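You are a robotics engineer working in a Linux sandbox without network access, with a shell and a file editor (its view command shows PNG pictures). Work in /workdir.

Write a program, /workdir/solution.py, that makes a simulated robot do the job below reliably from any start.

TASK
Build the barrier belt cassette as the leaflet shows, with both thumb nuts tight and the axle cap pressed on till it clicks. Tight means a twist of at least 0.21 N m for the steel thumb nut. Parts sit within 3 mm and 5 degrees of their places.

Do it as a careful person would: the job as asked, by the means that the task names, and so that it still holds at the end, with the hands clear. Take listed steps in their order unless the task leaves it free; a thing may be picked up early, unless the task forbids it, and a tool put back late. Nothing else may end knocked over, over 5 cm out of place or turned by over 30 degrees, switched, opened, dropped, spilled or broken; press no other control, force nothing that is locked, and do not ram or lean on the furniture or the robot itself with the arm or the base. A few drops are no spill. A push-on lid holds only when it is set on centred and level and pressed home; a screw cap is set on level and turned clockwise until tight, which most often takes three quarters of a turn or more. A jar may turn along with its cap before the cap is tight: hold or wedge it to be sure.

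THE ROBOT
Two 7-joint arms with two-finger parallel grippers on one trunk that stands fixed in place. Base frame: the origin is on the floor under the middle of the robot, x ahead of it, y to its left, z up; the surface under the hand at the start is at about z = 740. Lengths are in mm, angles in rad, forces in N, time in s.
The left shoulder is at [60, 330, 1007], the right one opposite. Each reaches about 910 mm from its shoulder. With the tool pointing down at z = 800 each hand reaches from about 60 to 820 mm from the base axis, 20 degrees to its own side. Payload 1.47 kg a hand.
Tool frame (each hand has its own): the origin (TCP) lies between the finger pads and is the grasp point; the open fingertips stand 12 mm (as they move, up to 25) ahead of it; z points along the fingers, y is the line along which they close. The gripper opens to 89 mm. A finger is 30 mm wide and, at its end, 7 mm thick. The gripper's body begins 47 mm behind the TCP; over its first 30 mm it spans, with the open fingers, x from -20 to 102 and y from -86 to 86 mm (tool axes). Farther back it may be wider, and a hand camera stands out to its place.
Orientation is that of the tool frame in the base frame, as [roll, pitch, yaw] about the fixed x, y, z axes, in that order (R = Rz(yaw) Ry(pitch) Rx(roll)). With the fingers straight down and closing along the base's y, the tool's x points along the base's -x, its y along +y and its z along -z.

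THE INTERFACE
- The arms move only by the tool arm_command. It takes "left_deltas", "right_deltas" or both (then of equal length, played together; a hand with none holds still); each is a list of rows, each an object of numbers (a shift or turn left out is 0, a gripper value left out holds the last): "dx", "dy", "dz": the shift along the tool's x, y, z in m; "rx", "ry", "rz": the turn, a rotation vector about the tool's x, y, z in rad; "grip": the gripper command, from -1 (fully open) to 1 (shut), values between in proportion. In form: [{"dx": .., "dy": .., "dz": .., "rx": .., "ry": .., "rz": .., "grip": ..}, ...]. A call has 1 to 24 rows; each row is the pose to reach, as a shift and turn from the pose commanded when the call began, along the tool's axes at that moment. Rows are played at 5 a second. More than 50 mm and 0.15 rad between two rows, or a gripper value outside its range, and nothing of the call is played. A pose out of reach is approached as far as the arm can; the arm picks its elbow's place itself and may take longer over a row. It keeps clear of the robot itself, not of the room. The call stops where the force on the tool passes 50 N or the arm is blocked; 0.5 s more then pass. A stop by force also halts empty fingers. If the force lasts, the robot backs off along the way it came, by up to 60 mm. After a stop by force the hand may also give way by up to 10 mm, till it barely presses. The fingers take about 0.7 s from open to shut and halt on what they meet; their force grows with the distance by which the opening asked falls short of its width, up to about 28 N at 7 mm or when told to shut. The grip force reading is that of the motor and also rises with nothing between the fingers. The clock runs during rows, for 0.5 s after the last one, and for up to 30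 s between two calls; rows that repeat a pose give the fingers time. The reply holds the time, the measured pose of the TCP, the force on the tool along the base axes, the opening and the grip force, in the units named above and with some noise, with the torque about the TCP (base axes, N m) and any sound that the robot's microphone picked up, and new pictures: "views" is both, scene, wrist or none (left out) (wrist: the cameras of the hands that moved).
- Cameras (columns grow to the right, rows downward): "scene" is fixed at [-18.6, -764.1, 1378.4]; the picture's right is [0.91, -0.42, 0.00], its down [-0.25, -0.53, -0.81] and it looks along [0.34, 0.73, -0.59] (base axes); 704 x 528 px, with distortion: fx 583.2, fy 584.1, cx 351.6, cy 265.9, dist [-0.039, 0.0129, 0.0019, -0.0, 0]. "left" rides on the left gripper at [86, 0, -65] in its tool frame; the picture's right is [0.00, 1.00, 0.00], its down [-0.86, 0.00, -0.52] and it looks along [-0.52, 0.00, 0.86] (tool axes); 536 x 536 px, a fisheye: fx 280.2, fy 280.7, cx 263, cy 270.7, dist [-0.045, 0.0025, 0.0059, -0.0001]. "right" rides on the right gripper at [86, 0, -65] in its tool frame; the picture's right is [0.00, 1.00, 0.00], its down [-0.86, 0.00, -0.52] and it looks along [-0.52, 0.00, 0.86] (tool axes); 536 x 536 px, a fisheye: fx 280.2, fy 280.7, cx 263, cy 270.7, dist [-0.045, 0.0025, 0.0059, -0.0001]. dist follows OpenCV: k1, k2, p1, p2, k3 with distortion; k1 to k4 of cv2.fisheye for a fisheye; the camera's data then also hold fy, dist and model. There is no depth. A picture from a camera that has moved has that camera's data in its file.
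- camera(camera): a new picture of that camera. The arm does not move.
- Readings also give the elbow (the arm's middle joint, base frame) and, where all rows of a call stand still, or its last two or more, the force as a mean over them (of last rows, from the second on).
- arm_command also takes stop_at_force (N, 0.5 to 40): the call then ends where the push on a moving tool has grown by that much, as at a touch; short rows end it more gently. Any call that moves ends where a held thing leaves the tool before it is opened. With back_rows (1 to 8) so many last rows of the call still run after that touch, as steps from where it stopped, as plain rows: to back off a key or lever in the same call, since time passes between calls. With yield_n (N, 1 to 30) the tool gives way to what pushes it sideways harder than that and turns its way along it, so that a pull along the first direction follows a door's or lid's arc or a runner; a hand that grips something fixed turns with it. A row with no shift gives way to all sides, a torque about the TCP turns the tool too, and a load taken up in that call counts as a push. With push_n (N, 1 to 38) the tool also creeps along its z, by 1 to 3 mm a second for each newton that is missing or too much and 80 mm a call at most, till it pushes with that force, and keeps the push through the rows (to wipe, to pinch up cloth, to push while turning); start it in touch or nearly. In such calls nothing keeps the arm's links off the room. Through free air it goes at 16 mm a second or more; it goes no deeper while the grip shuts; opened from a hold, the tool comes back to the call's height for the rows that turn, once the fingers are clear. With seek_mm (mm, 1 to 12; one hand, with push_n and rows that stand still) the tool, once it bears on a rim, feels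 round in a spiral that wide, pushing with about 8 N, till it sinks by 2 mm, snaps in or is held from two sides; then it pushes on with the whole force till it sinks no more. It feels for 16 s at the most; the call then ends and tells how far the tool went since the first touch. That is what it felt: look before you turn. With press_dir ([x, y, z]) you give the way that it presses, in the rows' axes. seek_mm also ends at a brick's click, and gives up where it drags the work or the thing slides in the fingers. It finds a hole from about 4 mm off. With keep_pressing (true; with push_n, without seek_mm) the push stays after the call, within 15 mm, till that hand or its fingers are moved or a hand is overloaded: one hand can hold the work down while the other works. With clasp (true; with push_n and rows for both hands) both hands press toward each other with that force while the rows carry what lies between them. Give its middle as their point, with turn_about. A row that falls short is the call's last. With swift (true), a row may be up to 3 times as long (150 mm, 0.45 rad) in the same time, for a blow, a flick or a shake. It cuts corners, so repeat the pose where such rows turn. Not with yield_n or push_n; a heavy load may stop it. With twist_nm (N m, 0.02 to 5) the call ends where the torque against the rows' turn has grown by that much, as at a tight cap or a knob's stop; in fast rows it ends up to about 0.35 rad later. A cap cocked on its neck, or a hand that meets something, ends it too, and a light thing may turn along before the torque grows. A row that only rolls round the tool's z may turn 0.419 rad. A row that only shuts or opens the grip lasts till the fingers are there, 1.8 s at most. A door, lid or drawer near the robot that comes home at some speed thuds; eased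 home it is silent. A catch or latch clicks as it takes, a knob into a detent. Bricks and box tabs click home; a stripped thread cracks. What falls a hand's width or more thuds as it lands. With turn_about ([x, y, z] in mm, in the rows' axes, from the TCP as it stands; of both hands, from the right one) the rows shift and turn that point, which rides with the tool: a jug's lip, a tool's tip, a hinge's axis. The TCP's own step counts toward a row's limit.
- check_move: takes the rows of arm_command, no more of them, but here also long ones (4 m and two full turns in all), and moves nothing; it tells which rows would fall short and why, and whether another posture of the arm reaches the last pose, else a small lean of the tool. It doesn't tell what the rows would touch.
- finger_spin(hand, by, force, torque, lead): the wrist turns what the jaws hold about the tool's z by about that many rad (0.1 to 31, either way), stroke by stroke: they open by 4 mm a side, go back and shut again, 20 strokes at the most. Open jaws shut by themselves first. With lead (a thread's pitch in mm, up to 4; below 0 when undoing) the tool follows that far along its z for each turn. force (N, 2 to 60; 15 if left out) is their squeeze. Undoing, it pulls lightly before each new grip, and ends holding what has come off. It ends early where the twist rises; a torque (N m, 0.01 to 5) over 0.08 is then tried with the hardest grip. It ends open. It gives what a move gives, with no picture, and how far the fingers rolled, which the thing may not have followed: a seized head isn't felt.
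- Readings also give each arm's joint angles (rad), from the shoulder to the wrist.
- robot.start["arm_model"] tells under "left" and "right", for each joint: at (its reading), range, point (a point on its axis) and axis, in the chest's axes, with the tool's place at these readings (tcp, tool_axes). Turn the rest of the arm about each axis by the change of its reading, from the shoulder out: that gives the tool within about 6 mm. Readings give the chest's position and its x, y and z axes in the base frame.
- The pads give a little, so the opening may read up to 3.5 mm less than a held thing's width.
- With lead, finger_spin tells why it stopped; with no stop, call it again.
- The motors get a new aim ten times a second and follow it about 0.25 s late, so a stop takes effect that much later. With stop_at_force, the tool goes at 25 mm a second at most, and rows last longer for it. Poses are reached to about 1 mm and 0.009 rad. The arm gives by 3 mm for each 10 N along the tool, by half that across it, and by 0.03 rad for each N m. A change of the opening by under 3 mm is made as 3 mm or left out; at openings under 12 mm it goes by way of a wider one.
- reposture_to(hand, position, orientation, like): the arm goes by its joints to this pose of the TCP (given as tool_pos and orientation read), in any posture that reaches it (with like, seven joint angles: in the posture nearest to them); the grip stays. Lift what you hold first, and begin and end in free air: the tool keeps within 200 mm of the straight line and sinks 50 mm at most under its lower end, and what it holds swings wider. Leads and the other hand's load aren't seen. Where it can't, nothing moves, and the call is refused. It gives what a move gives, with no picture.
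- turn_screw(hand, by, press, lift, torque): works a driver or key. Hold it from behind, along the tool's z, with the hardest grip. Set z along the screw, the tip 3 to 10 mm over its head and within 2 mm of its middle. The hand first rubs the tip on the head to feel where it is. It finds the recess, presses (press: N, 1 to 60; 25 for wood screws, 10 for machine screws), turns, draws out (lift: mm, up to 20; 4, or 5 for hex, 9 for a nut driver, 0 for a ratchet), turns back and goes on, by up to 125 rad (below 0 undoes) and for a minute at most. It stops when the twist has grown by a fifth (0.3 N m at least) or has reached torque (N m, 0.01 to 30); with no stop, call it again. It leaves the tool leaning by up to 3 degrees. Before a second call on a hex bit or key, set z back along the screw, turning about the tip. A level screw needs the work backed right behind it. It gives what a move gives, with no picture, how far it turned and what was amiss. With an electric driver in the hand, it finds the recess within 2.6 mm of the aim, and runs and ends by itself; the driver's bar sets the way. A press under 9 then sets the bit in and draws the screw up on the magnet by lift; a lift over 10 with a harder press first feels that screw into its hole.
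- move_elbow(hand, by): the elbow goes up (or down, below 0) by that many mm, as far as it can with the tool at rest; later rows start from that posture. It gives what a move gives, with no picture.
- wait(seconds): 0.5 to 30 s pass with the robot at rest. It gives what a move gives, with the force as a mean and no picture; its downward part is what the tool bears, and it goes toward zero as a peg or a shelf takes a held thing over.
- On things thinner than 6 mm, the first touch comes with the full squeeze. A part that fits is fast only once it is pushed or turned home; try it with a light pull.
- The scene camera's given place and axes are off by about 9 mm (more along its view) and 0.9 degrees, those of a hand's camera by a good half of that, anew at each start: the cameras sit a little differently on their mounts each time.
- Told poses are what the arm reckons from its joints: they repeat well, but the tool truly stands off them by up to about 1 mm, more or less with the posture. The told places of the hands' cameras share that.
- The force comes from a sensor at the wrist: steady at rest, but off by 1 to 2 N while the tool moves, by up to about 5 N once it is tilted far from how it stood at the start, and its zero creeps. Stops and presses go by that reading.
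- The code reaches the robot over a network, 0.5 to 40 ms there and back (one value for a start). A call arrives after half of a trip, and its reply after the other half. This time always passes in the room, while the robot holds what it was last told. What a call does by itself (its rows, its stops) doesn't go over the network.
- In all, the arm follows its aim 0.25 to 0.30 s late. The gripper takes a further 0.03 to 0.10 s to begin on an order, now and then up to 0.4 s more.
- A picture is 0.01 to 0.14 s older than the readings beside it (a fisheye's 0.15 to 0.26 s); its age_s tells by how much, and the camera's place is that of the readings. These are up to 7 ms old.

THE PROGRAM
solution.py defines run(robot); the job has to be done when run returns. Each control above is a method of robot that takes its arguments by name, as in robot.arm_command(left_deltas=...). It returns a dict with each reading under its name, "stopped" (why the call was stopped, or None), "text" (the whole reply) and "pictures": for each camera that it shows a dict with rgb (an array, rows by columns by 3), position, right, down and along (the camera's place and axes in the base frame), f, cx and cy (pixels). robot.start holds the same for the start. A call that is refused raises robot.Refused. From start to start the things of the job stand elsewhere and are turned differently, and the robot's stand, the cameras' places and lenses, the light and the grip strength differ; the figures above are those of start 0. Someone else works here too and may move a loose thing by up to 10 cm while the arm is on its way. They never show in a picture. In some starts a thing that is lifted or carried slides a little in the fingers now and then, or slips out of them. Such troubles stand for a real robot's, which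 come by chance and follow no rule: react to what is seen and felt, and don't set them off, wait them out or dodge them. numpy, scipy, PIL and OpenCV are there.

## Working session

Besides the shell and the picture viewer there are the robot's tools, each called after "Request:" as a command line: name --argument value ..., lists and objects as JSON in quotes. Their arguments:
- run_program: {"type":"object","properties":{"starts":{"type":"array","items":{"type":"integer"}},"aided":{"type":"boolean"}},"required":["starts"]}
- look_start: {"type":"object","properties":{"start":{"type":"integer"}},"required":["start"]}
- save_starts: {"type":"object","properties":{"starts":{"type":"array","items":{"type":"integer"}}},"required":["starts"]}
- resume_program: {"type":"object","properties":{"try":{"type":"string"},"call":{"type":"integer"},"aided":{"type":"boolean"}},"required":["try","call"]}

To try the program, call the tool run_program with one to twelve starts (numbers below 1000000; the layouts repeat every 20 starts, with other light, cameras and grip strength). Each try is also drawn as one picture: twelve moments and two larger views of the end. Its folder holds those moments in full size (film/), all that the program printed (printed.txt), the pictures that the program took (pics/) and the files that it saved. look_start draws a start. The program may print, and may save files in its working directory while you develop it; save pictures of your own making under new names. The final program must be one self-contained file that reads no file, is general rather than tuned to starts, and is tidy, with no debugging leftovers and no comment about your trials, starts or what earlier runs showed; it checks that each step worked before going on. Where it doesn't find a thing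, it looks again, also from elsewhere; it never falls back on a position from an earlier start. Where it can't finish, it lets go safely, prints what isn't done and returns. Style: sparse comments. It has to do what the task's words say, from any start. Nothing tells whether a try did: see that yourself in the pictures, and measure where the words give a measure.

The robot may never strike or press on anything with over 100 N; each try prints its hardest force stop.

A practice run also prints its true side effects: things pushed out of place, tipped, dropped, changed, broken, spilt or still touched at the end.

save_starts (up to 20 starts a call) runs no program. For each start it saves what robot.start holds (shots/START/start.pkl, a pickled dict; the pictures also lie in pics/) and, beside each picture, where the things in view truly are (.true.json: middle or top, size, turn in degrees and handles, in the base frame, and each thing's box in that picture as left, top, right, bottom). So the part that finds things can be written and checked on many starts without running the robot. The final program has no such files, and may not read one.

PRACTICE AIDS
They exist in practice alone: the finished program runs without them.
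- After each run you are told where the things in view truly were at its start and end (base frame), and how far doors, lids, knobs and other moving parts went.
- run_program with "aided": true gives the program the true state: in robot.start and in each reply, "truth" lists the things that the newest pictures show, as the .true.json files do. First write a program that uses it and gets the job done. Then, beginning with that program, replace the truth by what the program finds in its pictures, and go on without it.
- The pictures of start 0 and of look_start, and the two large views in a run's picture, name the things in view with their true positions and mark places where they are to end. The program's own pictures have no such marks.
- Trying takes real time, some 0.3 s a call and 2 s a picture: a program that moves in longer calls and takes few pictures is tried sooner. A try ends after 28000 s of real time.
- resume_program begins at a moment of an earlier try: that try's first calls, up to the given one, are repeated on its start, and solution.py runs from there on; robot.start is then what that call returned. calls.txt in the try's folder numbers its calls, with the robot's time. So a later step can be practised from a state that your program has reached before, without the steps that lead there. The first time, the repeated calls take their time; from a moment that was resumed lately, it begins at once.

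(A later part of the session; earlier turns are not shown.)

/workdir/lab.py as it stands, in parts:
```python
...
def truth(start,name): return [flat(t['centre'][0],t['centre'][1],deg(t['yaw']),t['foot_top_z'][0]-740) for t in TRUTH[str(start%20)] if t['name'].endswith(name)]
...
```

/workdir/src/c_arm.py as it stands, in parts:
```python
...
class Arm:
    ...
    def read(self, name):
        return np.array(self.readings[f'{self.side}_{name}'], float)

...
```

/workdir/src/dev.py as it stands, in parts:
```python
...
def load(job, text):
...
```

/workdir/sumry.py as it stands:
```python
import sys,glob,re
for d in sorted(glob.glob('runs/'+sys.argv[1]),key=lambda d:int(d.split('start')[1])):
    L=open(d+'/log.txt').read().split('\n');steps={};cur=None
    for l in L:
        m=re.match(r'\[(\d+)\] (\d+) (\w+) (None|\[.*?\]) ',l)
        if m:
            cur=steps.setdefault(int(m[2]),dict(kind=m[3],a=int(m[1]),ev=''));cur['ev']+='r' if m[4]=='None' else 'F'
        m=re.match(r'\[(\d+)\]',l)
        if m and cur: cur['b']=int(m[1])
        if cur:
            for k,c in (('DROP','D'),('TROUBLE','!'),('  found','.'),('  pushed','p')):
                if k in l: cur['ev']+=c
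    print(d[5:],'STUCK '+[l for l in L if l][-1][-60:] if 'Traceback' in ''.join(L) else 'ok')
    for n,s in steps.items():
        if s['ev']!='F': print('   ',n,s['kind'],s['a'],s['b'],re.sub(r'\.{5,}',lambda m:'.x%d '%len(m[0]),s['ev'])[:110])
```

Request:
run_program --starts '[35,64,43,47,51,53,54,56,59,41,48,40]' --aided true

```text
start 35: the program ran to its end; ended at 1442 s after 636 calls; force stops 0; side effects: none; picture: runs/029_start35/film.png
truly, at the start (base frame, mm): cassette base middle [483.0, -117.0, 809.0], turned 91.0 degrees; nylon bush middle [431.0, -230.0, 747.0], turned 7.0 degrees; nylon bush middle [337.0, -80.0, 747.0], turned 129.0 degrees; spring drum middle [438.0, -361.0, 747.0], turned -73.0 degrees; red belt spool middle [593.0, -195.0, 765.0], turned -170.0 degrees; brake pad middle [719.0, -379.0, 747.0], turned 153.0 degrees; brake pad middle [345.0, -359.0, 747.0], turned 32.0 degrees; corner pillar middle [358.0, 221.0, 799.0], turned -101.0 degrees; corner pillar middle [348.0, 167.0, 799.0], turned -101.0 degrees; corner pillar middle [417.0, 210.0, 799.0], turned -101.0 degrees; corner pillar middle [407.0, 156.0, 799.0], turned -101.0 degrees; belt roller middle [338.0, 113.0, 796.0], turned -101.0 degrees; belt roller middle [397.0, 102.0, 796.0], turned -101.0 degrees; wall panel middle [555.0, -284.0, 798.0], turned 0.0 degrees; wall panel middle [555.0, -334.0, 798.0], turned 0.0 degrees; wall panel middle [555.0, -384.0, 798.0], turned 0.0 degrees
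truly, at the end (base frame, mm): cassette base middle [483.0, -116.0, 809.0], turned 91.0 degrees; spring drum middle [483.0, -116.0, 773.0], turned -39.0 degrees; red belt spool middle [482.0, -116.0, 805.0], turned -109.0 degrees; corner pillar middle [530.0, -67.0, 799.0], turned 36.0 degrees; corner pillar middle [435.0, -167.0, 799.0], turned -54.0 degrees; corner pillar middle [433.0, -69.0, 799.0], turned 37.0 degrees; corner pillar middle [533.0, -164.0, 799.0], turned 36.0 degrees; belt roller middle [534.0, -126.0, 796.0], turned -39.0 degrees; belt roller middle [533.0, -105.0, 796.0], turned 125.0 degrees; wall panel middle [484.0, -169.0, 798.0], turned 1.0 degrees; wall panel middle [430.0, -117.0, 798.0], turned 91.0 degrees; cassette lid middle [483.0, -117.0, 855.0], turned 92.0 degrees; steel thumb nut middle [435.0, -167.0, 859.0], turned -134.0 degrees; steel thumb nut middle [530.0, -66.0, 859.0], turned -135.0 degrees; axle cap middle [483.0, -116.0, 874.0], turned -153.0 degrees

start 64: the program ran to its end; ended at 1253 s after 567 calls; force stops 0; side effects: none; picture: runs/029_start64/film.png
truly, at the start (base frame, mm): cassette base middle [356.0, 41.0, 809.0], turned -88.0 degrees; nylon bush middle [471.0, -202.0, 747.0], turned 54.0 degrees; nylon bush middle [551.0, -28.0, 747.0], turned -161.0 degrees; spring drum middle [368.0, -141.0, 747.0], turned -120.0 degrees; red belt spool middle [477.0, 82.0, 765.0], turned 171.0 degrees; brake pad middle [261.0, -138.0, 747.0], turned 16.0 degrees; brake pad middle [212.0, -85.0, 747.0], turned -170.0 degrees; corner pillar middle [260.0, 267.0, 799.0], turned -88.0 degrees; corner pillar middle [261.0, 212.0, 799.0], turned -88.0 degrees; corner pillar middle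 [320.0, 269.0, 799.0], turned -88.0 degrees; corner pillar middle [321.0, 214.0, 799.0], turned -88.0 degrees; belt roller middle [263.0, 157.0, 796.0], turned -88.0 degrees; belt roller middle [323.0, 159.0, 796.0], turned -88.0 degrees; wall panel middle [353.0, -300.0, 798.0], turned 29.0 degrees; wall panel middle [377.0, -344.0, 798.0], turned 29.0 degrees; wall panel middle [402.0, -387.0, 798.0], turned 29.0 degrees
truly, at the end (base frame, mm): cassette base middle [355.0, 42.0, 809.0], turned -88.0 degrees; corner pillar middle [402.0, 92.0, 799.0], turned 154.0 degrees; corner pillar middle [307.0, -9.0, 799.0], turned -71.0 degrees; corner pillar middle [406.0, -6.0, 799.0], turned 34.0 degrees; belt roller middle [304.0, 29.0, 796.0], turned -41.0 degrees; wall panel middle [357.0, -11.0, 798.0], turned 2.0 degrees; wall panel middle [408.0, 44.0, 798.0], turned 92.0 degrees; cassette lid middle [355.0, 41.0, 855.0], turned 92.0 degrees; steel thumb nut middle [402.0, 92.0, 859.0], turned -93.0 degrees; steel thumb nut middle [308.0, -9.0, 859.0], turned 65.0 degrees; axle cap middle [355.0, 42.0, 874.0], turned 142.0 degrees; panel stand middle [377.0, -343.0, 753.0], turned -62.0 degrees

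start 43: the program ran to its end; ended at 1772 s after 872 calls; force stops 0; side effects: none; picture: runs/029_start43/film.png
truly, at the start (base frame, mm): cassette base middle [548.0, 37.0, 809.0], turned -170.0 degrees; nylon bush middle [422.0, -40.0, 747.0], turned -140.0 degrees; nylon bush middle [389.0, 38.0, 747.0], turned -169.0 degrees; spring drum middle [400.0, -194.0, 747.0], turned -57.0 degrees; red belt spool middle [671.0, -239.0, 765.0], turned -174.0 degrees; brake pad middle [380.0, -320.0, 747.0], turned -146.0 degrees; brake pad middle [482.0, -63.0, 747.0], turned -2.0 degrees; corner pillar middle [369.0, 215.0, 799.0], turned -88.0 degrees; corner pillar middle [371.0, 160.0, 799.0], turned -88.0 degrees; corner pillar middle [428.0, 217.0, 799.0], turned -88.0 degrees; corner pillar middle [431.0, 162.0, 799.0], turned -88.0 degrees; belt roller middle [373.0, 105.0, 796.0], turned -88.0 degrees; belt roller middle [433.0, 108.0, 796.0], turned -88.0 degrees; wall panel middle [555.0, -200.0, 798.0], turned 0.0 degrees; wall panel middle [555.0, -250.0, 798.0], turned 0.0 degrees; wall panel middle [555.0, -300.0, 798.0], turned 0.0 degrees
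truly, at the end (base frame, mm): cassette base middle [547.0, 37.0, 809.0], turned -170.0 degrees; spring drum middle [547.0, 37.0, 773.0], turned 59.0 degrees; red belt spool middle [547.0, 37.0, 805.0], turned 32.0 degrees; brake pad middle [522.0, 33.0, 759.0], turned 9.0 degrees; corner pillar middle [490.0, 77.0, 799.0], turned 57.0 degrees; corner pillar middle [603.0, -3.0, 799.0], turned -34.0 degrees; corner pillar middle [507.0, -19.0, 799.0], turned 60.0 degrees; corner pillar middle [587.0, 93.0, 799.0], turned 57.0 degrees; wall panel middle [556.0, -15.0, 798.0], turned 10.0 degrees; wall panel middle [494.0, 28.0, 798.0], turned 100.0 degrees; wall panel middle [599.0, 46.0, 798.0], turned -80.0 degrees; cassette lid middle [547.0, 36.0, 855.0], turned -171.0 degrees; steel thumb nut middle [490.0, 77.0, 859.0], turned -3.0 degrees; steel thumb nut middle [603.0, -3.0, 859.0], turned 127.0 degrees; axle cap middle [547.0, 37.0, 874.0], turned 164.0 degrees

start 47: the program ran to its end; ended at 1467 s after 719 calls; force stops 0; side effects: none; picture: runs/029_start47/film.png
truly, at the start (base frame, mm): cassette base middle [400.0, 108.0, 809.0], turned 88.0 degrees; nylon bush middle [455.0, -61.0, 747.0], turned 130.0 degrees; nylon bush middle [560.0, 45.0, 747.0], turned -22.0 degrees; spring drum middle [301.0, -126.0, 747.0], turned -105.0 degrees; red belt spool middle [573.0, 137.0, 765.0], turned -130.0 degrees; brake pad middle [521.0, -118.0, 747.0], turned -32.0 degrees; brake pad middle [544.0, -40.0, 747.0], turned 64.0 degrees; corner pillar middle [318.0, 336.0, 799.0], turned -98.0 degrees; corner pillar middle [310.0, 281.0, 799.0], turned -98.0 degrees; corner pillar middle [377.0, 327.0, 799.0], turned -98.0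 degrees; corner pillar middle [370.0, 273.0, 799.0], turned -98.0 degrees; belt roller middle [303.0, 227.0, 796.0], turned -98.0 degrees; belt roller middle [362.0, 218.0, 796.0], turned -98.0 degrees; wall panel middle [490.0, -247.0, 798.0], turned 11.0 degrees; wall panel middle [500.0, -296.0, 798.0], turned 11.0 degrees; wall panel middle [510.0, -345.0, 798.0], turned 11.0 degrees
truly, at the end (base frame, mm): cassette base middle [400.0, 108.0, 809.0], turned 89.0 degrees; corner pillar middle [449.0, 57.0, 799.0], turned -25.0 degrees; corner pillar middle [451.0, 155.0, 799.0], turned -8.0 degrees; corner pillar middle [353.0, 157.0, 799.0], turned -69.0 degrees; corner pillar middle [351.0, 60.0, 799.0], turned -28.0 degrees; belt roller middle [452.0, 118.0, 796.0], turned -70.0 degrees; belt roller middle [451.0, 95.0, 796.0], turned -55.0 degrees; wall panel middle [399.0, 55.0, 798.0], turned -2.0 degrees; wall panel middle [347.0, 109.0, 798.0], turned 88.0 degrees; cassette lid middle [400.0, 107.0, 855.0], turned 88.0 degrees; steel thumb nut middle [451.0, 155.0, 859.0], turned -29.0 degrees; steel thumb nut middle [350.0, 60.0, 859.0], turned 88.0 degrees; axle cap middle [400.0, 108.0, 874.0], turned 144.0 degrees; panel stand middle [500.0, -297.0, 753.0], turned -81.0 degrees

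start 51: the program ran to its end; ended at 1439 s after 635 calls; force stops 0; side effects: none; picture: runs/029_start51/film.png
truly, at the start (base frame, mm): cassette base middle [469.0, -107.0, 809.0], turned -150.0 degrees; nylon bush middle [455.0, -322.0, 747.0], turned -128.0 degrees; nylon bush middle [354.0, -221.0, 747.0], turned 97.0 degrees; spring drum middle [505.0, -467.0, 747.0], turned 155.0 degrees; red belt spool middle [650.0, -121.0, 765.0], turned -10.0 degrees; brake pad middle [661.0, -188.0, 747.0], turned -111.0 degrees; brake pad middle [332.0, -180.0, 747.0], turned 52.0 degrees; corner pillar middle [349.0, 186.0, 799.0], turned -73.0 degrees; corner pillar middle [365.0, 134.0, 799.0], turned -73.0 degrees; corner pillar middle [406.0, 203.0, 799.0], turned -73.0 degrees; corner pillar middle [422.0, 151.0, 799.0], turned -73.0 degrees; belt roller middle [380.0, 81.0, 796.0], turned -73.0 degrees; belt roller middle [438.0, 98.0, 796.0], turned -73.0 degrees; wall panel middle [583.0, -267.0, 798.0], turned -9.0 degrees; wall panel middle [575.0, -316.0, 798.0], turned -9.0 degrees; wall panel middle [567.0, -366.0, 798.0], turned -9.0 degrees
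truly, at the end (base frame, mm): cassette base middle [469.0, -108.0, 809.0], turned -149.0 degrees; corner pillar middle [402.0, -91.0, 799.0], turned 58.0 degrees; corner pillar middle [536.0, -125.0, 799.0], turned 107.0 degrees; corner pillar middle [452.0, -176.0, 799.0], turned 93.0 degrees; corner pillar middle [487.0, -41.0, 799.0], turned 93.0 degrees; belt roller middle [434.0, -70.0, 796.0], turned 92.0 degrees; belt roller middle [453.0, -59.0, 796.0], turned 106.0 degrees; wall panel middle [423.0, -135.0, 798.0], turned 121.0 degrees; wall panel middle [496.0, -154.0, 798.0], turned 31.0 degrees; cassette lid middle [469.0, -109.0, 855.0], turned -149.0 degrees; steel thumb nut middle [402.0, -91.0, 859.0], turned 73.0 degrees; steel thumb nut middle [536.0, -125.0, 859.0], turned -43.0 degrees; axle cap middle [469.0, -108.0, 874.0], turned -102.0 degrees

start 53: the program ran to its end; ended at 1314 s after 596 calls; force stops 0; side effects: none; picture: runs/029_start53/film.png
truly, at the start (base frame, mm): cassette base middle [413.0, -92.0, 809.0], turned 117.0 degrees; nylon bush middle [608.0, -113.0, 747.0], turned 178.0 degrees; nylon bush middle [537.0, 16.0, 747.0], turned -150.0 degrees; spring drum middle [396.0, -342.0, 747.0], turned -41.0 degrees; red belt spool middle [600.0, -201.0, 765.0], turned -67.0 degrees; brake pad middle [322.0, -223.0, 747.0], turned -14.0 degrees; brake pad middle [388.0, -203.0, 747.0], turned 52.0 degrees; corner pillar middle [363.0, 263.0, 799.0], turned -95.0 degrees; corner pillar middle [358.0, 208.0, 799.0], turned -95.0 degrees; corner pillar middle [423.0, 257.0, 799.0], turned -95.0 degrees; corner pillar middle [417.0, 202.0, 799.0], turned -95.0 degrees; belt roller middle [352.0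, 153.0, 796.0], turned -95.0 degrees; belt roller middle [412.0, 148.0, 796.0], turned -95.0 degrees; wall panel middle [518.0, -350.0, 798.0], turned 4.0 degrees; wall panel middle [521.0, -400.0, 798.0], turned 4.0 degrees; wall panel middle [525.0, -450.0, 798.0], turned 4.0 degrees
truly, at the end (base frame, mm): cassette base middle [414.0, -92.0, 809.0], turned 117.0 degrees; corner pillar middle [393.0, -158.0, 799.0], turned 65.0 degrees; corner pillar middle [348.0, -71.0, 799.0], turned -38.0 degrees; corner pillar middle [480.0, -113.0, 799.0], turned 22.0 degrees; belt roller middle [465.0, -79.0, 796.0], turned -24.0 degrees; wall panel middle [367.0, -116.0, 798.0], turned -63.0 degrees; wall panel middle [438.0, -139.0, 798.0], turned 27.0 degrees; cassette lid middle [414.0, -92.0, 855.0], turned 27.0 degrees; steel thumb nut middle [435.0, -26.0, 859.0], turned -7.0 degrees; steel thumb nut middle [392.0, -158.0, 859.0], turned 119.0 degrees; axle cap middle [414.0, -92.0, 874.0], turned 44.0 degrees; panel stand middle [521.0, -400.0, 753.0], turned -86.0 degrees

start 54: the program ran to its end; ended at 1292 s after 561 calls; force stops 0; side effects: none; picture: runs/029_start54/film.png
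truly, at the start (base frame, mm): cassette base middle [323.0, -75.0, 809.0], turned -171.0 degrees; nylon bush middle [566.0, -47.0, 747.0], turned -115.0 degrees; nylon bush middle [553.0, -294.0, 747.0], turned -6.0 degrees; spring drum middle [495.0, -86.0, 747.0], turned 128.0 degrees; red belt spool middle [325.0, -415.0, 765.0], turned -134.0 degrees; brake pad middle [323.0, -346.0, 747.0], turned 111.0 degrees; brake pad middle [293.0, -284.0, 747.0], turned -73.0 degrees; corner pillar middle [329.0, 179.0, 799.0], turned -97.0 degrees; corner pillar middle [323.0, 124.0, 799.0], turned -97.0 degrees; corner pillar middle [389.0, 171.0, 799.0], turned -97.0 degrees; corner pillar middle [382.0, 117.0, 799.0], turned -97.0 degrees; belt roller middle [316.0, 69.0, 796.0], turned -97.0 degrees; belt roller middle [376.0, 62.0, 796.0], turned -97.0 degrees; wall panel middle [517.0, -355.0, 798.0], turned 10.0 degrees; wall panel middle [526.0, -404.0, 798.0], turned 10.0 degrees; wall panel middle [535.0, -454.0, 798.0], turned 10.0 degrees
truly, at the end (base frame, mm): cassette base middle [322.0, -75.0, 809.0], turned -172.0 degrees; corner pillar middle [378.0, -117.0, 799.0], turned 46.0 degrees; corner pillar middle [267.0, -34.0, 799.0], turned -14.0 degrees; corner pillar middle [280.0, -131.0, 799.0], turned -119.0 degrees; corner pillar middle [365.0, -20.0, 799.0], turned 61.0 degrees; wall panel middle [375.0, -68.0, 798.0], turned 98.0 degrees; wall panel middle [270.0, -83.0, 798.0], turned 98.0 degrees; wall panel middle [330.0, -128.0, 798.0], turned 8.0 degrees; cassette lid middle [322.0, -75.0, 855.0], turned 98.0 degrees; steel thumb nut middle [267.0, -34.0, 859.0], turned -44.0 degrees; steel thumb nut middle [378.0, -117.0, 859.0],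 turned -114.0 degrees; axle cap middle [322.0, -75.0, 874.0], turned 171.0 degrees; panel stand middle [526.0, -404.0, 753.0], turned -79.0 degrees

start 56: the program ran to its end; ended at 1456 s after 677 calls; force stops 0; side effects: none; picture: runs/029_start56/film.png
truly, at the start (base frame, mm): cassette base middle [380.0, -125.0, 809.0], turned -103.0 degrees; nylon bush middle [247.0, -323.0, 747.0], turned 11.0 degrees; nylon bush middle [522.0, -65.0, 747.0], turned 20.0 degrees; spring drum middle [505.0, -276.0, 747.0], turned -70.0 degrees; red belt spool middle [256.0, -516.0, 765.0], turned 147.0 degrees; brake pad middle [259.0, -425.0, 747.0], turned 120.0 degrees; brake pad middle [400.0, -517.0, 747.0], turned 25.0 degrees; corner pillar middle [266.0, 198.0, 799.0], turned -72.0 degrees; corner pillar middle [283.0, 146.0, 799.0], turned -72.0 degrees; corner pillar middle [323.0, 217.0, 799.0], turned -72.0 degrees; corner pillar middle [340.0, 164.0, 799.0], turned -72.0 degrees; belt roller middle [299.0, 94.0, 796.0], turned -72.0 degrees; belt roller middle [356.0, 112.0, 796.0], turned -72.0 degrees; wall panel middle [367.0, -254.0, 798.0], turned -8.0 degrees; wall panel middle [360.0, -303.0, 798.0], turned -8.0 degrees; wall panel middle [354.0, -353.0, 798.0], turned -8.0 degrees
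truly, at the end (base frame, mm): cassette base middle [380.0, -125.0, 809.0], turned -103.0 degrees; corner pillar middle [439.0, -88.0, 799.0], turned 20.0 degrees; corner pillar middle [344.0, -66.0, 799.0], turned 64.0 degrees; corner pillar middle [416.0, -184.0, 799.0], turned 51.0 degrees; corner pillar middle [321.0, -161.0, 799.0], turned 63.0 degrees; belt roller middle [328.0, -123.0, 796.0], turned -42.0 degrees; belt roller middle [333.0, -102.0, 796.0], turned -31.0 degrees; wall panel middle [431.0, -137.0, 798.0], turned 77.0 degrees; wall panel middle [368.0, -176.0, 798.0], turned -13.0 degrees; cassette lid middle [380.0, -125.0, 855.0], turned -103.0 degrees; steel thumb nut middle [321.0, -161.0, 859.0], turned -1.0 degrees; steel thumb nut middle [439.0, -88.0, 859.0], turned -76.0 degrees; axle cap middle [380.0, -125.0, 874.0], turned 132.0 degrees

start 59: the program ran to its end; ended at 1344 s after 597 calls; force stops 0; side effects: none; picture: runs/029_start59/film.png
truly, at the start (base frame, mm): cassette base middle [453.0, -49.0, 809.0], turned 89.0 degrees; nylon bush middle [451.0, -408.0, 747.0], turned 108.0 degrees; nylon bush middle [547.0, -329.0, 747.0], turned -165.0 degrees; spring drum middle [315.0, -5.0, 747.0], turned -15.0 degrees; red belt spool middle [504.0, -162.0, 765.0], turned 83.0 degrees; brake pad middle [346.0, -112.0, 747.0], turned -174.0 degrees; brake pad middle [412.0, -470.0, 747.0], turned -160.0 degrees; corner pillar middle [330.0, 181.0, 799.0], turned -88.0 degrees; corner pillar middle [332.0, 126.0, 799.0], turned -88.0 degrees; corner pillar middle [390.0, 182.0, 799.0], turned -88.0 degrees; corner pillar middle [392.0, 127.0, 799.0], turned -88.0 degrees; belt roller middle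 [333.0, 71.0, 796.0], turned -88.0 degrees; belt roller middle [393.0, 72.0, 796.0], turned -88.0 degrees; wall panel middle [366.0, -233.0, 798.0], turned 3.0 degrees; wall panel middle [369.0, -283.0, 798.0], turned 3.0 degrees; wall panel middle [372.0, -333.0, 798.0], turned 3.0 degrees
truly, at the end (base frame, mm): cassette base middle [453.0, -49.0, 809.0], turned 88.0 degrees; corner pillar middle [403.0, -96.0, 799.0], turned 45.0 degrees; corner pillar middle [501.0, -99.0, 799.0], turned 16.0 degrees; corner pillar middle [406.0, 2.0, 799.0], turned -1.0 degrees; wall panel middle [400.0, -48.0, 798.0], turned 88.0 degrees; wall panel middle [451.0, -102.0, 798.0], turned -2.0 degrees; cassette lid middle [454.0, -49.0, 855.0], turned -91.0 degrees; steel thumb nut middle [403.0, -97.0, 859.0], turned -69.0 degrees; steel thumb nut middle [503.0, -2.0, 859.0], turned 159.0 degrees; axle cap middle [453.0, -49.0, 874.0], turned 24.0 degrees

start 41: the program ran to its end; ended at 1306 s after 615 calls; force stops 0; side effects: none; picture: runs/029_start41/film.png
truly, at the start (base frame, mm): cassette base middle [504.0, 40.0, 809.0], turned -166.0 degrees; nylon bush middle [238.0, -336.0, 747.0], turned 25.0 degrees; nylon bush middle [509.0, -246.0, 747.0], turned -115.0 degrees; spring drum middle [251.0, -124.0, 747.0], turned -134.0 degrees; red belt spool middle [356.0, 46.0, 765.0], turned 117.0 degrees; brake pad middle [308.0, -381.0, 747.0], turned -19.0 degrees; brake pad middle [549.0, -134.0, 747.0], turned -134.0 degrees; corner pillar middle [270.0, 281.0, 799.0], turned -104.0 degrees; corner pillar middle [257.0, 227.0, 799.0], turned -104.0 degrees; corner pillar middle [328.0, 266.0, 799.0], turned -104.0 degrees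; corner pillar middle [315.0, 213.0, 799.0], turned -104.0 degrees; belt roller middle [243.0, 174.0, 796.0], turned -104.0 degrees; belt roller middle [301.0, 159.0, 796.0], turned -104.0 degrees; wall panel middle [378.0, -138.0, 798.0], turned 7.0 degrees; wall panel middle [384.0, -187.0, 798.0], turned 7.0 degrees; wall panel middle [391.0, -237.0, 798.0], turned 7.0 degrees
truly, at the end (base frame, mm): cassette base middle [504.0, 40.0, 809.0], turned -167.0 degrees; spring drum middle [504.0, 40.0, 773.0], turned -65.0 degrees; red belt spool middle [504.0, 41.0, 805.0], turned -169.0 degrees; brake pad middle [479.0, 35.0, 759.0], turned -167.0 degrees; corner pillar middle [563.0, 3.0, 799.0], turned -166.0 degrees; corner pillar middle [446.0, 76.0, 799.0], turned -76.0 degrees; corner pillar middle [468.0, -19.0, 799.0], turned 89.0 degrees; wall panel middle [516.0, -11.0, 798.0], turned 13.0 degrees; wall panel middle [452.0, 29.0, 798.0], turned -77.0 degrees; wall panel middle [556.0, 53.0, 798.0], turned -77.0 degrees; cassette lid middle [505.0, 40.0, 855.0], turned 13.0 degrees; steel thumb nut middle [563.0, 4.0, 859.0], turned 89.0 degrees; steel thumb nut middle [445.0, 77.0, 859.0], turned 21.0 degrees; axle cap middle [504.0, 40.0, 874.0], turned -4.0 degrees

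start 48: the program ran to its end; ended at 1395 s after 627 calls; force stops 0; side effects: none; picture: runs/029_start48/film.png
truly, at the start (base frame, mm): cassette base middle [498.0, 49.0, 809.0], turned 82.0 degrees; nylon bush middle [364.0, -366.0, 747.0], turned 142.0 degrees; nylon bush middle [619.0, -64.0, 747.0], turned -178.0 degrees; spring drum middle [622.0, 63.0, 747.0], turned -67.0 degrees; red belt spool middle [570.0, -159.0, 765.0], turned 111.0 degrees; brake pad middle [343.0, -15.0, 747.0], turned 159.0 degrees; brake pad middle [405.0, -221.0, 747.0], turned -72.0 degrees; corner pillar middle [406.0, 313.0, 799.0], turned -82.0 degrees; corner pillar middle [413.0, 259.0, 799.0], turned -82.0 degrees; corner pillar middle [465.0, 322.0, 799.0], turned -82.0 degrees; corner pillar middle [473.0, 267.0, 799.0], turned -82.0 degrees; belt roller middle [421.0, 204.0, 796.0], turned -82.0 degrees; belt roller middle [480.0, 213.0, 796.0], turned -82.0 degrees; wall panel middle [556.0, -284.0, 798.0], turned 15.0 degrees; wall panel middle [569.0, -333.0, 798.0], turned 15.0 degrees; wall panel middle [582.0, -381.0, 798.0], turned 15.0 degrees
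truly, at the end (base frame, mm): cassette base middle [498.0, 49.0, 809.0], turned 82.0 degrees; corner pillar middle [442.0, 7.0, 799.0], turned 30.0 degrees; corner pillar middle [540.0, -7.0, 799.0], turned 30.0 degrees; corner pillar middle [456.0, 104.0, 799.0], turned 30.0 degrees; belt roller middle [546.0, 31.0, 796.0], turned -45.0 degrees; wall panel middle [491.0, -3.0, 798.0], turned -8.0 degrees; wall panel middle [445.0, 56.0, 798.0], turned 82.0 degrees; wall panel middle [506.0, 101.0, 798.0], turned -8.0 degrees; cassette lid middle [498.0, 49.0, 855.0], turned -98.0 degrees; steel thumb nut middle [442.0, 7.0, 859.0], turned -117.0 degrees; steel thumb nut middle [553.0, 91.0, 859.0], turned 31.0 degrees; axle cap middle [498.0, 49.0, 874.0], turned -61.0 degrees

start 40: the program ran to its end; ended at 1380 s after 631 calls; force stops 0; side effects: none; picture: runs/029_start40/film.png
truly, at the start (base frame, mm): cassette base middle [385.0, 31.0, 809.0], turned 91.0 degrees; nylon bush middle [538.0, -150.0, 747.0], turned 128.0 degrees; nylon bush middle [516.0, 63.0, 747.0], turned 29.0 degrees; spring drum middle [519.0, -84.0, 747.0], turned 174.0 degrees; red belt spool middle [249.0, -76.0, 765.0], turned -55.0 degrees; brake pad middle [316.0, -426.0, 747.0], turned 177.0 degrees; brake pad middle [464.0, -430.0, 747.0], turned -71.0 degrees; corner pillar middle [293.0, 304.0, 799.0], turned -112.0 degrees; corner pillar middle [272.0, 253.0, 799.0], turned -112.0 degrees; corner pillar middle [348.0, 282.0, 799.0], turned -112.0 degrees; corner pillar middle [328.0, 231.0, 799.0], turned -112.0 degrees; belt roller middle [252.0, 202.0, 796.0], turned -112.0 degrees; belt roller middle [307.0, 180.0, 796.0], turned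 -112.0 degrees; wall panel middle [437.0, -256.0, 798.0], turned 1.0 degrees; wall panel middle [437.0, -306.0, 798.0], turned 1.0 degrees; wall panel middle [438.0, -356.0, 798.0], turned 1.0 degrees
truly, at the end (base frame, mm): cassette base middle [385.0, 31.0, 809.0], turned 91.0 degrees; red belt spool middle [386.0, 31.0, 805.0], turned 178.0 degrees; corner pillar middle [337.0, -18.0, 799.0], turned -96.0 degrees; corner pillar middle [335.0, 79.0, 799.0], turned 8.0 degrees; corner pillar middle [435.0, -17.0, 799.0], turned 24.0 degrees; belt roller middle [436.0, 20.0, 796.0], turned -137.0 degrees; wall panel middle [332.0, 30.0, 798.0], turned 91.0 degrees; wall panel middle [386.0, -22.0, 798.0], turned 1.0 degrees; cassette lid middle [386.0, 31.0, 855.0], turned -179.0 degrees; steel thumb nut middle [434.0, 80.0, 859.0], turned -57.0 degrees; steel thumb nut middle [337.0, -19.0, 859.0], turned -56.0 degrees; axle cap middle [385.0, 31.0, 874.0], turned -131.0 degrees; panel stand middle [437.0, -306.0, 753.0], turned -89.0 degrees
```

```bash
cd /workdir && python3 sumry.py '029*' && head -c 900 runs/029_start35/truth.txt; ls runs/029_start35 | head -40
```

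```text
029_start35 ok
    17 nut 506 568 r.F
    18 cap 568 633 r.F
029_start40 ok
    6 spool 215 311 F!.F!.F
029_start41 ok
    2 bush 125 191 F!.F
029_start43 ok
    3 drum 209 265 F!.F
    6 spool 316 383 F!.F
    13 panel 536 642 F!.r.F
    14 panel 642 727 F!.r
    18 cap 804 869 r.F
029_start47 ok
    11 pillar 353 531 F!.r.F
029_start48 ok
    14 panel 422 517 F!.rp.r
029_start51 ok
    18 cap 528 632 F!.r!.F
029_start53 ok
    1 pad 82 153 F!.F
029_start54 ok
029_start56 ok
    1 pad 83 154 F!.F
    6 spool 256 326 F!.F
    15 lid 536 592 F!.F
029_start59 ok
    18 cap 529 594 r.F
029_start64 ok
(5, [{'name': 'cassette base', 'centre': [483.0, -117.0, 809.0], 'size': [120.0, 120.0, 138.0], 'yaw': 91.0, 'tilt': 0, 'foot_top_z': [740.0, 878.0]}, {'name': 'nylon bush', 'centre': [431.0, -230.0, 747.0], 'size': [24.0, 23.0, 14.0], 'yaw': 7.0, 'tilt': 0, 'foot_top_z': [740.0, 754.0]}, {'name': 'nylon bush', 'centre': [337.0, -80.0, 747.0], 'size': [24.0, 23.0, 14.0], 'yaw': 129.0, 'tilt': 0, 'foot_top_z': [740.0, 754.0]}, {'name': 'spring drum', 'centre': [438.0, -361.0, 747.0], 'size': [54.0, 53.0, 14.0], 'yaw': -73.0, 'tilt': 0, 'foot_top_z': [740.0, 754.0]}, {'name': 'red belt spool', 'centre': [593.0, -195.0, 765.0], 'size': [56.0, 55.0, 50.0], 'yaw': -170.0, 'tilt': 0, 'foot_top_z': [740.0, 790.0]}, {'name': 'brake pad', 'centre': [719.0, -379.0, 747.0], 'size': [12.0, 20.0, 14.0], 'yaw': 153.0, 'tilt': 0, 'foot_top_z': [740.0, 753.0]}, {'name': 'brake pad', 'centre': [345.0, -3calls.txt
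film
film.png
log.txt
pics
printed.txt
solution.py
state00.pkl
state01.pkl
state02.pkl
state03.pkl
state04.pkl
state05.pkl
state06.pkl
state07.pkl
state08.pkl
state09.pkl
state10.pkl
state11.pkl
state12.pkl
state13.pkl
state14.pkl
state15.pkl
state16.pkl
state17.pkl
state18.pkl
state19.pkl
texts.txt
trace.txt
truth.txt
views.txt
```

```bash
cd /workdir && cat > check.py <<'E'
import sys,glob,numpy as np,re
# last true sighting of every seat, relative to the base
def seats():
    src=''.join(open(f'src/{n}.py').read() for n in ('a_core','b_shapes','b_vision','c_arm','d_bench'));g={'log':lambda *a:0};exec(src,g);return g
G=seats()
NAME=dict(pad='brake pad',bush='nylon bush',drum='spring drum',roller='belt roller',spool='red belt spool',pillar='corner pillar',panel='wall panel',lid='cassette lid',nut='steel thumb nut',cap='axle cap')
Z=dict(pad=759,drum=773,roller=796,spool=805,pillar=799,panel=798,lid=855,nut=859,cap=874)
for d in sorted(glob.glob('runs/'+sys.argv[1]),key=lambda d:int(d.split('start')[1])):
    T=[eval(l) for l in open(d+'/truth.txt')];out=[];bad=[]
    import pickle
    st=pickle.load(open(sorted(glob.glob(d+'/state*.pkl'))[-1],'rb'))
    for i,s in enumerate(G['STEPS']):
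        last=None
        for c,ts in T:
            b=[t for t in ts if t['name']=='cassette base']
            if not b: continue
            y=G['yaw_of'](st['base']);ty=np.radians(b[0]['yaw']);ty=ty+np.round((y-ty)/(np.pi/2))*np.pi/2
            p=(G['flat'](*b[0]['centre'][:2],ty)@s.seat)[:3,3];z=Z.get(s.kind) or (759 if i==2 else 837)
            for t in ts:
                if t['name']==NAME[s.kind] and np.hypot(*(t['centre'][:2]-p[:2]))<10 and abs(t['centre'][2]-z)<25:
                    last=(c,round(float(np.hypot(*(t['centre'][:2]-p[:2]))),1),t['centre'][2]-z,min(t['tilt'],180-t['tilt']) if s.kind not in('lid','nut','cap') else t['tilt'])
        if last is None or last[1]>2.3 or abs(last[2])>1 or last[3]>2: bad.append((i,s.kind,last))
    print(d[5:],bad)
E
python3 check.py '029*'; for r in 35 43 48 51 59 47; do echo; ./lg 029_start$r 190 | grep -n 'TROUBLE\|rescue\|room -\|room 0\|trouble\|found\|set down\|heard: \(thud\|crack\)' ; done
```

```text
029_start35 [(15, 'lid', None), (16, 'nut', None), (17, 'nut', None), (18, 'cap', None)]
029_start40 [(15, 'lid', None), (16, 'nut', None), (17, 'nut', None), (18, 'cap', None)]
029_start41 [(15, 'lid', None), (16, 'nut', None), (17, 'nut', None), (18, 'cap', None)]
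029_start43 [(16, 'nut', None), (17, 'nut', None), (18, 'cap', None)]
029_start47 [(15, 'lid', None), (16, 'nut', None), (17, 'nut', None), (18, 'cap', None)]
029_start48 [(15, 'lid', None), (16, 'nut', None), (17, 'nut', None), (18, 'cap', None)]
029_start51 [(16, 'nut', None), (17, 'nut', None), (18, 'cap', None)]
029_start53 [(17, 'nut', None), (18, 'cap', None)]
029_start54 [(15, 'lid', None), (16, 'nut', None), (17, 'nut', None), (18, 'cap', None)]
029_start56 [(15, 'lid', None), (16, 'nut', None), (17, 'nut', None), (18, 'cap', None)]
029_start59 [(16, 'nut', None), (17, 'nut', None), (18, 'cap', None)]
029_start64 [(15, 'lid', None), (16, 'nut', None), (17, 'nut', None), (18, 'cap', None)]

30:[101]   trouble the way down is blocked (480.9 -144.3 54.3 @-122.2) 23.10 [ 0.07 -0.35  0.5 ]
279:[506]   room -0.37
280:[506]   rescue right 104.05 (531.2 -0.5 30.0 @-60.0) tilt -0.00 width 29.02 rest [0. 0. 1.] push None room 5.22
283:[518]   set down -14.15 (360.0 0.0 0.0 @-135.0) (356.0 7.0 30.3 @-60.0)
286:[543]   found nut [359.77   0.59   8.3 ] up [0. 0. 1.] 0.89 [ 0.82  0.92  1.    1.    4.    1.   -0.48  1.  ]
305:[568]   rescue right 89.61 (769.9 -247.3 31.6 @-135.0) tilt 30.00 width 21.62 rest [0. 0. 1.] push None room 34.09
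308:[579]   set down -13.79 (460.0 -500.0 0.0 @-0.0) (459.5 -498.0 31.1 @105.0)
310:[605]   found cap [ 459.52 -499.07    8.5 ] up [0. 0. 1.] 0.99 [ 0.92  0.9   1.    1.    4.    1.   -1.46  1.  ]

38:[119]   trouble it does not go in (575.3 38.9 50.5 @-23.0) 23.20 [ 1.27 -1.46 -2.38]
56:[150]   trouble it does not go in (576.9 38.0 51.2 @-23.2) 23.20 [ 1.36 -0.81 -2.65]
97:[222]     > arm_command heard: thud stopped in row 6 (right hand): the held thing left the tool
98:[222]   trouble it did not get to the cassette (430.1 -113.2 188.7 @127.6) 0.00 [0.02 0.14 0.6 ]
99:[222]   TROUBLE it did not get to the cassette (430.1 -113.2 188.7 @127.6) 0.00 [-0.1 -0.1 -0.6]
103:[241]   found drum [ 432.57 -142.12    6.75] up [ 0. -0.  1.] 1.01 [ 0.94  0.96  1.    1.    4.    1.   -0.16  1.  ]
154:[325]   TROUBLE it is no longer there (671.4 -239.3 86.3 @119.7) 65.90 [ 0.1  0.  -0.4]
156:[358]   found spool [ 688.6  -332.05   25.15] up [0. 0. 1.] 1 0
283:[549]     > arm_command heard: thud stopped in row 9 (right hand): the held thing left the tool
284:[549]   trouble it did not get to the cassette (478.4 -8.8 259.9 @-163.7) 0.00 [-0.01 -0.32  1.  ]
285:[549]   TROUBLE it did not get to the cassette (478.4 -8.8 259.9 @-163.7) 0.00 [-0.1  0.3 -1. ]
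291:[567]   found panel [501.32 -45.38  43.76] up [0.03 0.35 0.94] 0.73 [0.86 0.95 1.   1.   4.   0.   0.29 0.6 ]
292:[567]   rescue right 100.33 (502.4 -30.4 79.1 @-94.3) tilt -0.00 width 73.54 rest [-0. -0.  1.] push None room 13.41
297:[577]   set down -0.25 (555.4 -249.8 12.0 @0.6) (555.4 -248.1 96.3 @-89.4)
307:[613]   found panel [ 555.66 -249.15   58.  ] up [0. 0. 1.] 1 0
329:[654]     > arm_command heard: thud stopped in row 5 (right hand): the held thing left the tool
330:[654]   TROUBLE it did not come up (554.5 -247.8 260.5 @-180.0) 0.00 [ 0.3  0.3 -0.7]
331:[655]     > arm_command heard: thud
332:[686]   found panel [ 342.73 -215.17    1.91] up [ 0.17 -0.98  0.  ] 1.06 [1.   1.   1.   1.   4.   1.   0.58 0.98]
333:[686]   rescue right 112.19 (342.7 -215.2 19.3 @100.0) tilt -0.00 width 73.42 rest None push None room 50.00
401:[804]   room -2.26
402:[804]   rescue right 97.86 (586.3 -63.4 30.3 @120.0) tilt -15.00 width 21.62 rest [0. 0. 1.] push None room 16.15
405:[816]   set down -5.65 (440.0 -120.0 0.0 @105.0) (439.7 -119.4 30.2 @120.0)
408:[841]   found cap [ 440.39 -120.41    8.5 ] up [0. 0. 1.] 1.03 [ 0.96  0.92  1.    1.    4.    1.   -1.18  1.  ]

238:[435]     > arm_command heard: thud stopped in row 5 (right hand): the held thing left the tool
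239:[435]   trouble it did not get to the cassette (534.5 -254.6 260.2 @-170.6) 0.00 [ 0.07 -0.4   0.2 ]
240:[435]   TROUBLE it did not get to the cassette (534.5 -254.6 260.2 @-170.6) 0.00 [ 0.   0.4 -0.2]
241:[453]   found panel [ 492.58 -265.91   14.39] up [-0.48 -0.88  0.  ] 0.84 [0.95 1.   1.   1.   4.   0.   2.17 0.71]
242:[453]   rescue right 17.62 (469.9 -324.8 29.1 @166.5) tilt 20.00 width 0 rest [0. 0. 1.] push [ 7.96 33.05  0.  ] room 22.15
247:[481]   found panel [ 487.18 -229.78    7.45] up [-0.38 -0.92  0.01] 0.90 [0.98 1.   1.   1.   4.   0.   1.09 0.77]
248:[481]   rescue right 107.33 (487.2 -229.8 19.2 @67.5) tilt -0.00 width 72.75 rest None push None room 5.64

303:[542]     > arm_command heard: thud stopped in row 8 (right hand): the held thing left the tool
304:[542]   trouble it did not get to the cassette (560.4 -414.9 192.5 @96.1) 0.00 [-0.29 -0.03 -1.4 ]
305:[542]   TROUBLE it did not get to the cassette (560.4 -414.9 192.5 @96.1) 0.00 [0.  0.3 1.4]
306:[575]   found cap [ 582.13 -346.13   20.5 ] up [0. 0. 1.] 0.82 [ 0.75  0.95  1.    1.    4.    1.   10.55  1.  ]
307:[575]   rescue right 74.54 (580.7 -350.7 45.8 @-107.2) tilt 45.00 width 21.59 rest [-0.  0.  1.] push None room 3.95
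310:[585]   set down -7.59 (460.0 -480.0 0.0 @-53.7) (461.3 -475.8 33.8 @72.8)
311:[586]     > arm_command heard: thud stopped in row 19 (right hand): the held thing left the tool
312:[586]   TROUBLE it did not get to a free place (526.7 -407.3 259.3 @171.3) 0.00 [-0.5  0.3  1.1]
313:[604]   found cap [ 477.62 -357.57    8.5 ] up [ 0. -0.  1.] 0.96 [ 0.89  0.95  1.    1.    4.    1.   -1.85  1.  ]

296:[529]   room -2.00
297:[529]   rescue right 93.22 (586.7 -85.4 29.8 @-135.0) tilt 15.00 width 21.59 rest [0. 0. 1.] push None room 4.15
300:[541]   set down -8.89 (500.0 -200.0 0.0 @-135.0) (503.1 -196.9 29.4 @-135.0)
303:[566]   found cap [ 500.74 -200.29    8.5 ] up [ 0. -0.  1.] 1.03 [ 0.96  0.92  1.    1.    4.    1.   -1.32  1.  ]

225:[388]   trouble it does not go in (348.5 61.4 214.8 @178.1) 15.70 [-0.4   0.01 -0.8 ]
260:[412]   trouble it does not go in (347.5 60.6 214.5 @178.6) 15.70 [-0.7   0.12 -0.3 ]
292:[437]   TROUBLE it is not in its place (341.0 57.2 194.6 @178.0) 21.30 [-1.  -0.6  0. ]
297:[471]   found pillar [278.02  88.2    7.12] up [-1.   0.1  0. ] 0.64 [ 0.61  0.96  1.    1.    4.    1.   -0.24  0.91]
298:[471]   rescue right 82.59 (244.3 91.5 26.7 @174.4) tilt 60.00 width 15.38 rest [-0. -0.  1.] push None room 50.00
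302:[483]   set down -6.49 (380.0 -40.0 0.0 @174.4) (400.0 -42.0 81.3 @174.4)
310:[507]   found pillar [381.25 -38.68  46.75] up [0. 0. 1.] 1 0
```

```bash
cd /workdir && ./lg 029_start47 200 | sed -n 196,295p | cut -c1-170
```

```text
[369]     true corner pillar [346.0, 60.0, 934.0] [888.0, 981.0] yaw 20.00 tilt 1
[370]     true corner pillar [347.0, 60.0, 921.0] [874.0, 967.0] yaw 20.00 tilt 1
[371]     true corner pillar [347.0, 60.0, 921.0] [874.0, 968.0] yaw 20.00 tilt 1
[372]     true corner pillar [347.0, 60.0, 912.0] [865.0, 959.0] yaw 21.00 tilt 1
[372]   enter 0 0 False 127.97 [-0.5   0.02 -0.5 ] [ 0.   -0.07  0.01]
[373]     true corner pillar [347.0, 59.0, 915.0] [868.0, 962.0] yaw 21.00 tilt 1
[374]     true corner pillar [347.0, 59.0, 912.0] [865.0, 959.0] yaw 21.00 tilt 1
[374]   enter 0.64 0.64 False 128.17 [-0.49  0.41 -0.2 ] [ 0.07 -0.07  0.01]
[375]     true corner pillar [345.0, 60.0, 915.0] [868.0, 962.0] yaw 21.00 tilt 1
[376]     true corner pillar [345.0, 60.0, 912.0] [865.0, 959.0] yaw 21.00 tilt 1
[376]   enter -0.64 0.64 False 128.27 [-0.91 -0.07 -1.  ] [ 0.05 -0.11  0.  ]
[377]     true corner pillar [345.0, 61.0, 915.0] [868.0, 962.0] yaw 21.00 tilt 1
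[378]     true corner pillar [346.0, 61.0, 912.0] [865.0, 959.0] yaw 21.00 tilt 1
[378]   enter -0.64 -0.64 False 128.37 [-0.4   0.01 -0.3 ] [ 0.01 -0.06  0.01]
[379]     true corner pillar [346.0, 61.0, 915.0] [868.0, 962.0] yaw 21.00 tilt 1
[380]     true corner pillar [346.0, 61.0, 912.0] [865.0, 959.0] yaw 21.00 tilt 2
[380]   enter 0.64 -0.64 False 128.07 [-0.6   0.22 -0.2 ] [ 0.06 -0.1   0.01]
[381]     true corner pillar [347.0, 60.0, 915.0] [868.0, 962.0] yaw 20.00 tilt 1
[382]     true corner pillar [348.0, 59.0, 912.0] [865.0, 959.0] yaw 21.00 tilt 2
[382]   enter 1.27 1.27 False 128.07 [-0.59  0.32 -0.4 ] [ 0.07 -0.09  0.  ]
[383]     true corner pillar [344.0, 58.0, 915.0] [868.0, 962.0] yaw 21.00 tilt 2
[384]     true corner pillar [344.0, 58.0, 912.0] [865.0, 960.0] yaw 21.00 tilt 2
[384]   enter -1.27 1.27 False 127.97 [-0.3   0.11 -0.2 ] [ 0.04 -0.04  0.01]
[385]     true corner pillar [344.0, 62.0, 915.0] [868.0, 962.0] yaw 21.00 tilt 2
[386]     true corner pillar [344.0, 61.0, 912.0] [865.0, 960.0] yaw 21.00 tilt 2
[386]   enter -1.27 -1.27 False 128.07 [-0.59  0.42 -0.9 ] [ 0.1  -0.06  0.01]
[387]     true corner pillar [347.0, 61.0, 916.0] [869.0, 963.0] yaw 21.00 tilt 2
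[388]     true corner pillar [348.0, 62.0, 912.0] [865.0, 959.0] yaw 21.00 tilt 2
[388]   enter 1.27 -1.27 False 128.09 [-0.4   0.01 -0.8 ] [ 0.01 -0.03  0.01]
[388]   trouble it does not go in (348.5 61.4 214.8 @178.1) 15.70 [-0.4   0.01 -0.8 ]
[389]     true corner pillar [347.0, 62.0, 949.0] [902.0, 997.0] yaw 21.00 tilt 2
[390]     true corner pillar [318.0, 109.0, 949.0] [902.0, 996.0] yaw 24.00 tilt 2
[391]     true corner pillar [319.0, 109.0, 949.0] [902.0, 996.0] yaw 24.00 tilt 2
[392]   held [ 0.62 -0.05  0.01  0.08 -0.11 -0.  ] [0.71]
[392]   slid [ 0.62 -0.04 -0.46  0.08 -1.17  0.  ] [0.74]
[392]   base (400.7 107.0 0.1 @88.4) 0.74 (400.5 106.9 0.2 @88.4) 0.65
[393]     true corner pillar [346.0, 59.0, 935.0] [888.0, 982.0] yaw 22.00 tilt 2
[394]     true corner pillar [346.0, 60.0, 921.0] [874.0, 968.0] yaw 22.00 tilt 2
[396]     true corner pillar [346.0, 59.0, 912.0] [865.0, 960.0] yaw 22.00 tilt 2
[396]   enter 0 0 False 127.78 [-0.91 -0.18 -1.2 ] [ 0.02 -0.12  0.01]
[397]     true corner pillar [345.0, 59.0, 916.0] [869.0, 963.0] yaw 21.00 tilt 2
[398]     true corner pillar [346.0, 59.0, 912.0] [865.0, 960.0] yaw 21.00 tilt 2
[398]   enter 0.64 0.64 False 127.78 [-0.48  0.52 -0.2 ] [ 0.11 -0.07  0.  ]
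[399]     true corner pillar [344.0, 59.0, 915.0] [868.0, 962.0] yaw 22.00 tilt 2
[400]     true corner pillar [345.0, 59.0, 913.0] [865.0, 960.0] yaw 22.00 tilt 2
[400]   enter -0.64 0.64 False 127.68 [-0.8  -0.08 -0.4 ] [ 0.03 -0.11  0.  ]
[401]     true corner pillar [343.0, 61.0, 915.0] [868.0, 963.0] yaw 21.00 tilt 2
[402]     true corner pillar [344.0, 60.0, 913.0] [865.0, 960.0] yaw 21.00 tilt 3
[402]   enter -0.64 -0.64 False 127.78 [-0.9   0.13 -0.1 ] [ 0.05 -0.14  0.  ]
[403]     true corner pillar [345.0, 60.0, 916.0] [868.0, 963.0] yaw 22.00 tilt 3
[404]     true corner pillar [346.0, 60.0, 913.0] [865.0, 960.0] yaw 22.00 tilt 3
[404]   enter 0.64 -0.64 False 127.88 [-0.7   0.22 -0.4 ] [ 0.06 -0.1   0.01]
[405]     true corner pillar [345.0, 59.0, 916.0] [868.0, 963.0] yaw 22.00 tilt 3
[406]     true corner pillar [345.0, 59.0, 913.0] [865.0, 960.0] yaw 22.00 tilt 3
[406]   enter 1.27 1.27 False 127.98 [-0.79  0.33 -0.9 ] [ 0.08 -0.1   0.01]
[407]     true corner pillar [343.0, 58.0, 916.0] [868.0, 963.0] yaw 22.00 tilt 3
[408]     true corner pillar [344.0, 58.0, 913.0] [865.0, 960.0] yaw 22.00 tilt 3
[408]   enter -1.27 1.27 False 127.68 [-0.49  0.41 -0.2 ] [ 0.08 -0.08  0.01]
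[409]     true corner pillar [343.0, 61.0, 916.0] [868.0, 963.0] yaw 22.00 tilt 3
[410]     true corner pillar [344.0, 61.0, 913.0] [865.0, 960.0] yaw 22.00 tilt 3
[410]   enter -1.27 -1.27 False 127.48 [-0.69  0.32 -0.2 ] [ 0.1  -0.11  0.01]
[411]     true corner pillar [346.0, 61.0, 916.0] [868.0, 963.0] yaw 22.00 tilt 3
[412]     true corner pillar [345.0, 61.0, 913.0] [865.0, 960.0] yaw 23.00 tilt 4
[412]   enter 1.27 -1.27 False 127.58 [-0.7   0.12 -0.3 ] [ 0.04 -0.12  0.01]
[412]   trouble it does not go in (347.5 60.6 214.5 @178.6) 15.70 [-0.7   0.12 -0.3 ]
[413]     true corner pillar [345.0, 61.0, 950.0] [903.0, 997.0] yaw 23.00 tilt 4
[414]     true corner pillar [318.0, 110.0, 950.0] [903.0, 998.0] yaw 26.00 tilt 4
[415]     true corner pillar [318.0, 110.0, 950.0] [903.0, 997.0] yaw 26.00 tilt 4
[416]   held [ 0.33  0.17  0.01  0.05 -0.11  0.  ] [0.58]
[416]   slid [-0.6   0.24  0.08  0.05 -1.64  0.06] [0.72]
[416]   base (400.7 106.7 0.0 @88.4) 0.77 (400.4 106.3 0.1 @88.3) 0.64
[417]     true corner pillar [344.0, 59.0, 935.0] [888.0, 982.0] yaw 22.00 tilt 4
[418]     true corner pillar [344.0, 59.0, 921.0] [873.0, 968.0] yaw 22.00 tilt 4
[419]     true corner pillar [345.0, 59.0, 921.0] [873.0, 968.0] yaw 22.00 tilt 4
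[420]     true corner pillar [345.0, 59.0, 913.0] [865.0, 960.0] yaw 22.00 tilt 4
[420]   enter 0 0 False 127.71 [-0.4   0.11 -0.4 ] [ 0.07 -0.04  0.01]
[421]     true corner pillar [344.0, 59.0, 916.0] [868.0, 963.0] yaw 23.00 tilt 4
[422]     true corner pillar [344.0, 59.0, 913.0] [865.0, 960.0] yaw 23.00 tilt 4
[422]   enter 0.64 0.64 False 127.70 [-1.    0.22 -0.8 ] [ 0.07 -0.1   0.02]
[423]     true corner pillar [343.0, 59.0, 916.0] [869.0, 963.0] yaw 23.00 tilt 4
[424]     true corner pillar [343.0, 59.0, 913.0] [865.0, 960.0] yaw 23.00 tilt 4
[424]   enter -0.64 0.64 False 127.60 [-0.8  -0.08 -0.1 ] [ 0.02 -0.12  0.01]
[425]     true corner pillar [343.0, 60.0, 916.0] [868.0, 963.0] yaw 23.00 tilt 4
[426]     true corner pillar [344.0, 60.0, 913.0] [865.0, 960.0] yaw 23.00 tilt 4
[426]   enter -0.64 -0.64 False 127.80 [-1.    0.03 -0.2 ] [ 0.03 -0.15  0.02]
[427]     true corner pillar [344.0, 61.0, 916.0] [868.0, 963.0] yaw 23.00 tilt 4
[428]     true corner pillar [344.0, 60.0, 913.0] [865.0, 960.0] yaw 23.00 tilt 4
[428]   enter 0.64 -0.64 False 127.54 [-1.1  -0.06 -0.61] [ 0.03 -0.11  0.01]
[429]     true corner pillar [345.0, 58.0, 916.0] [868.0, 963.0] yaw 23.00 tilt 4
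[430]     true corner pillar [345.0, 58.0, 913.0] [865.0, 960.0] yaw 24.00 tilt 5
[430]   enter 1.27 1.27 False 127.70 [-0.51 -0.19 -0.5 ] [ 0.03 -0.05  0.02]
[431]     true corner pillar [342.0, 58.0, 916.0] [868.0, 963.0] yaw 23.00 tilt 5
[432]   enter -1.27 1.27 True 118.80 [-0.39  0.21  0.6 ] [ 0.02 -0.05  0.01]
[433]   lowered 67.78 10.00 [-1.01 -0.27  0.31]
[437]   base (400.8 106.8 0.1 @88.3) 0.62 (400.7 107.0 0.2 @88.3) 0.74
[437]   seated (0.1 -0.0 0.6 @-0.0) 0.21 0.01
[437]   TROUBLE it is not in its place (341.0 57.2 194.6 @178.0) 21.30 [-1.  -0.6  0. ]
[456]   base (400.6 107.1 0.0 @88.6) 0.71 (400.5 107.1 0.0 @88.3) 0.75
[456]   seated (0.3 0.1 -1.8 @-0.0) 0.29 0.10
[456]   seated (-0.2 0.1 1.1 @0.0) 0.17 0.02
```

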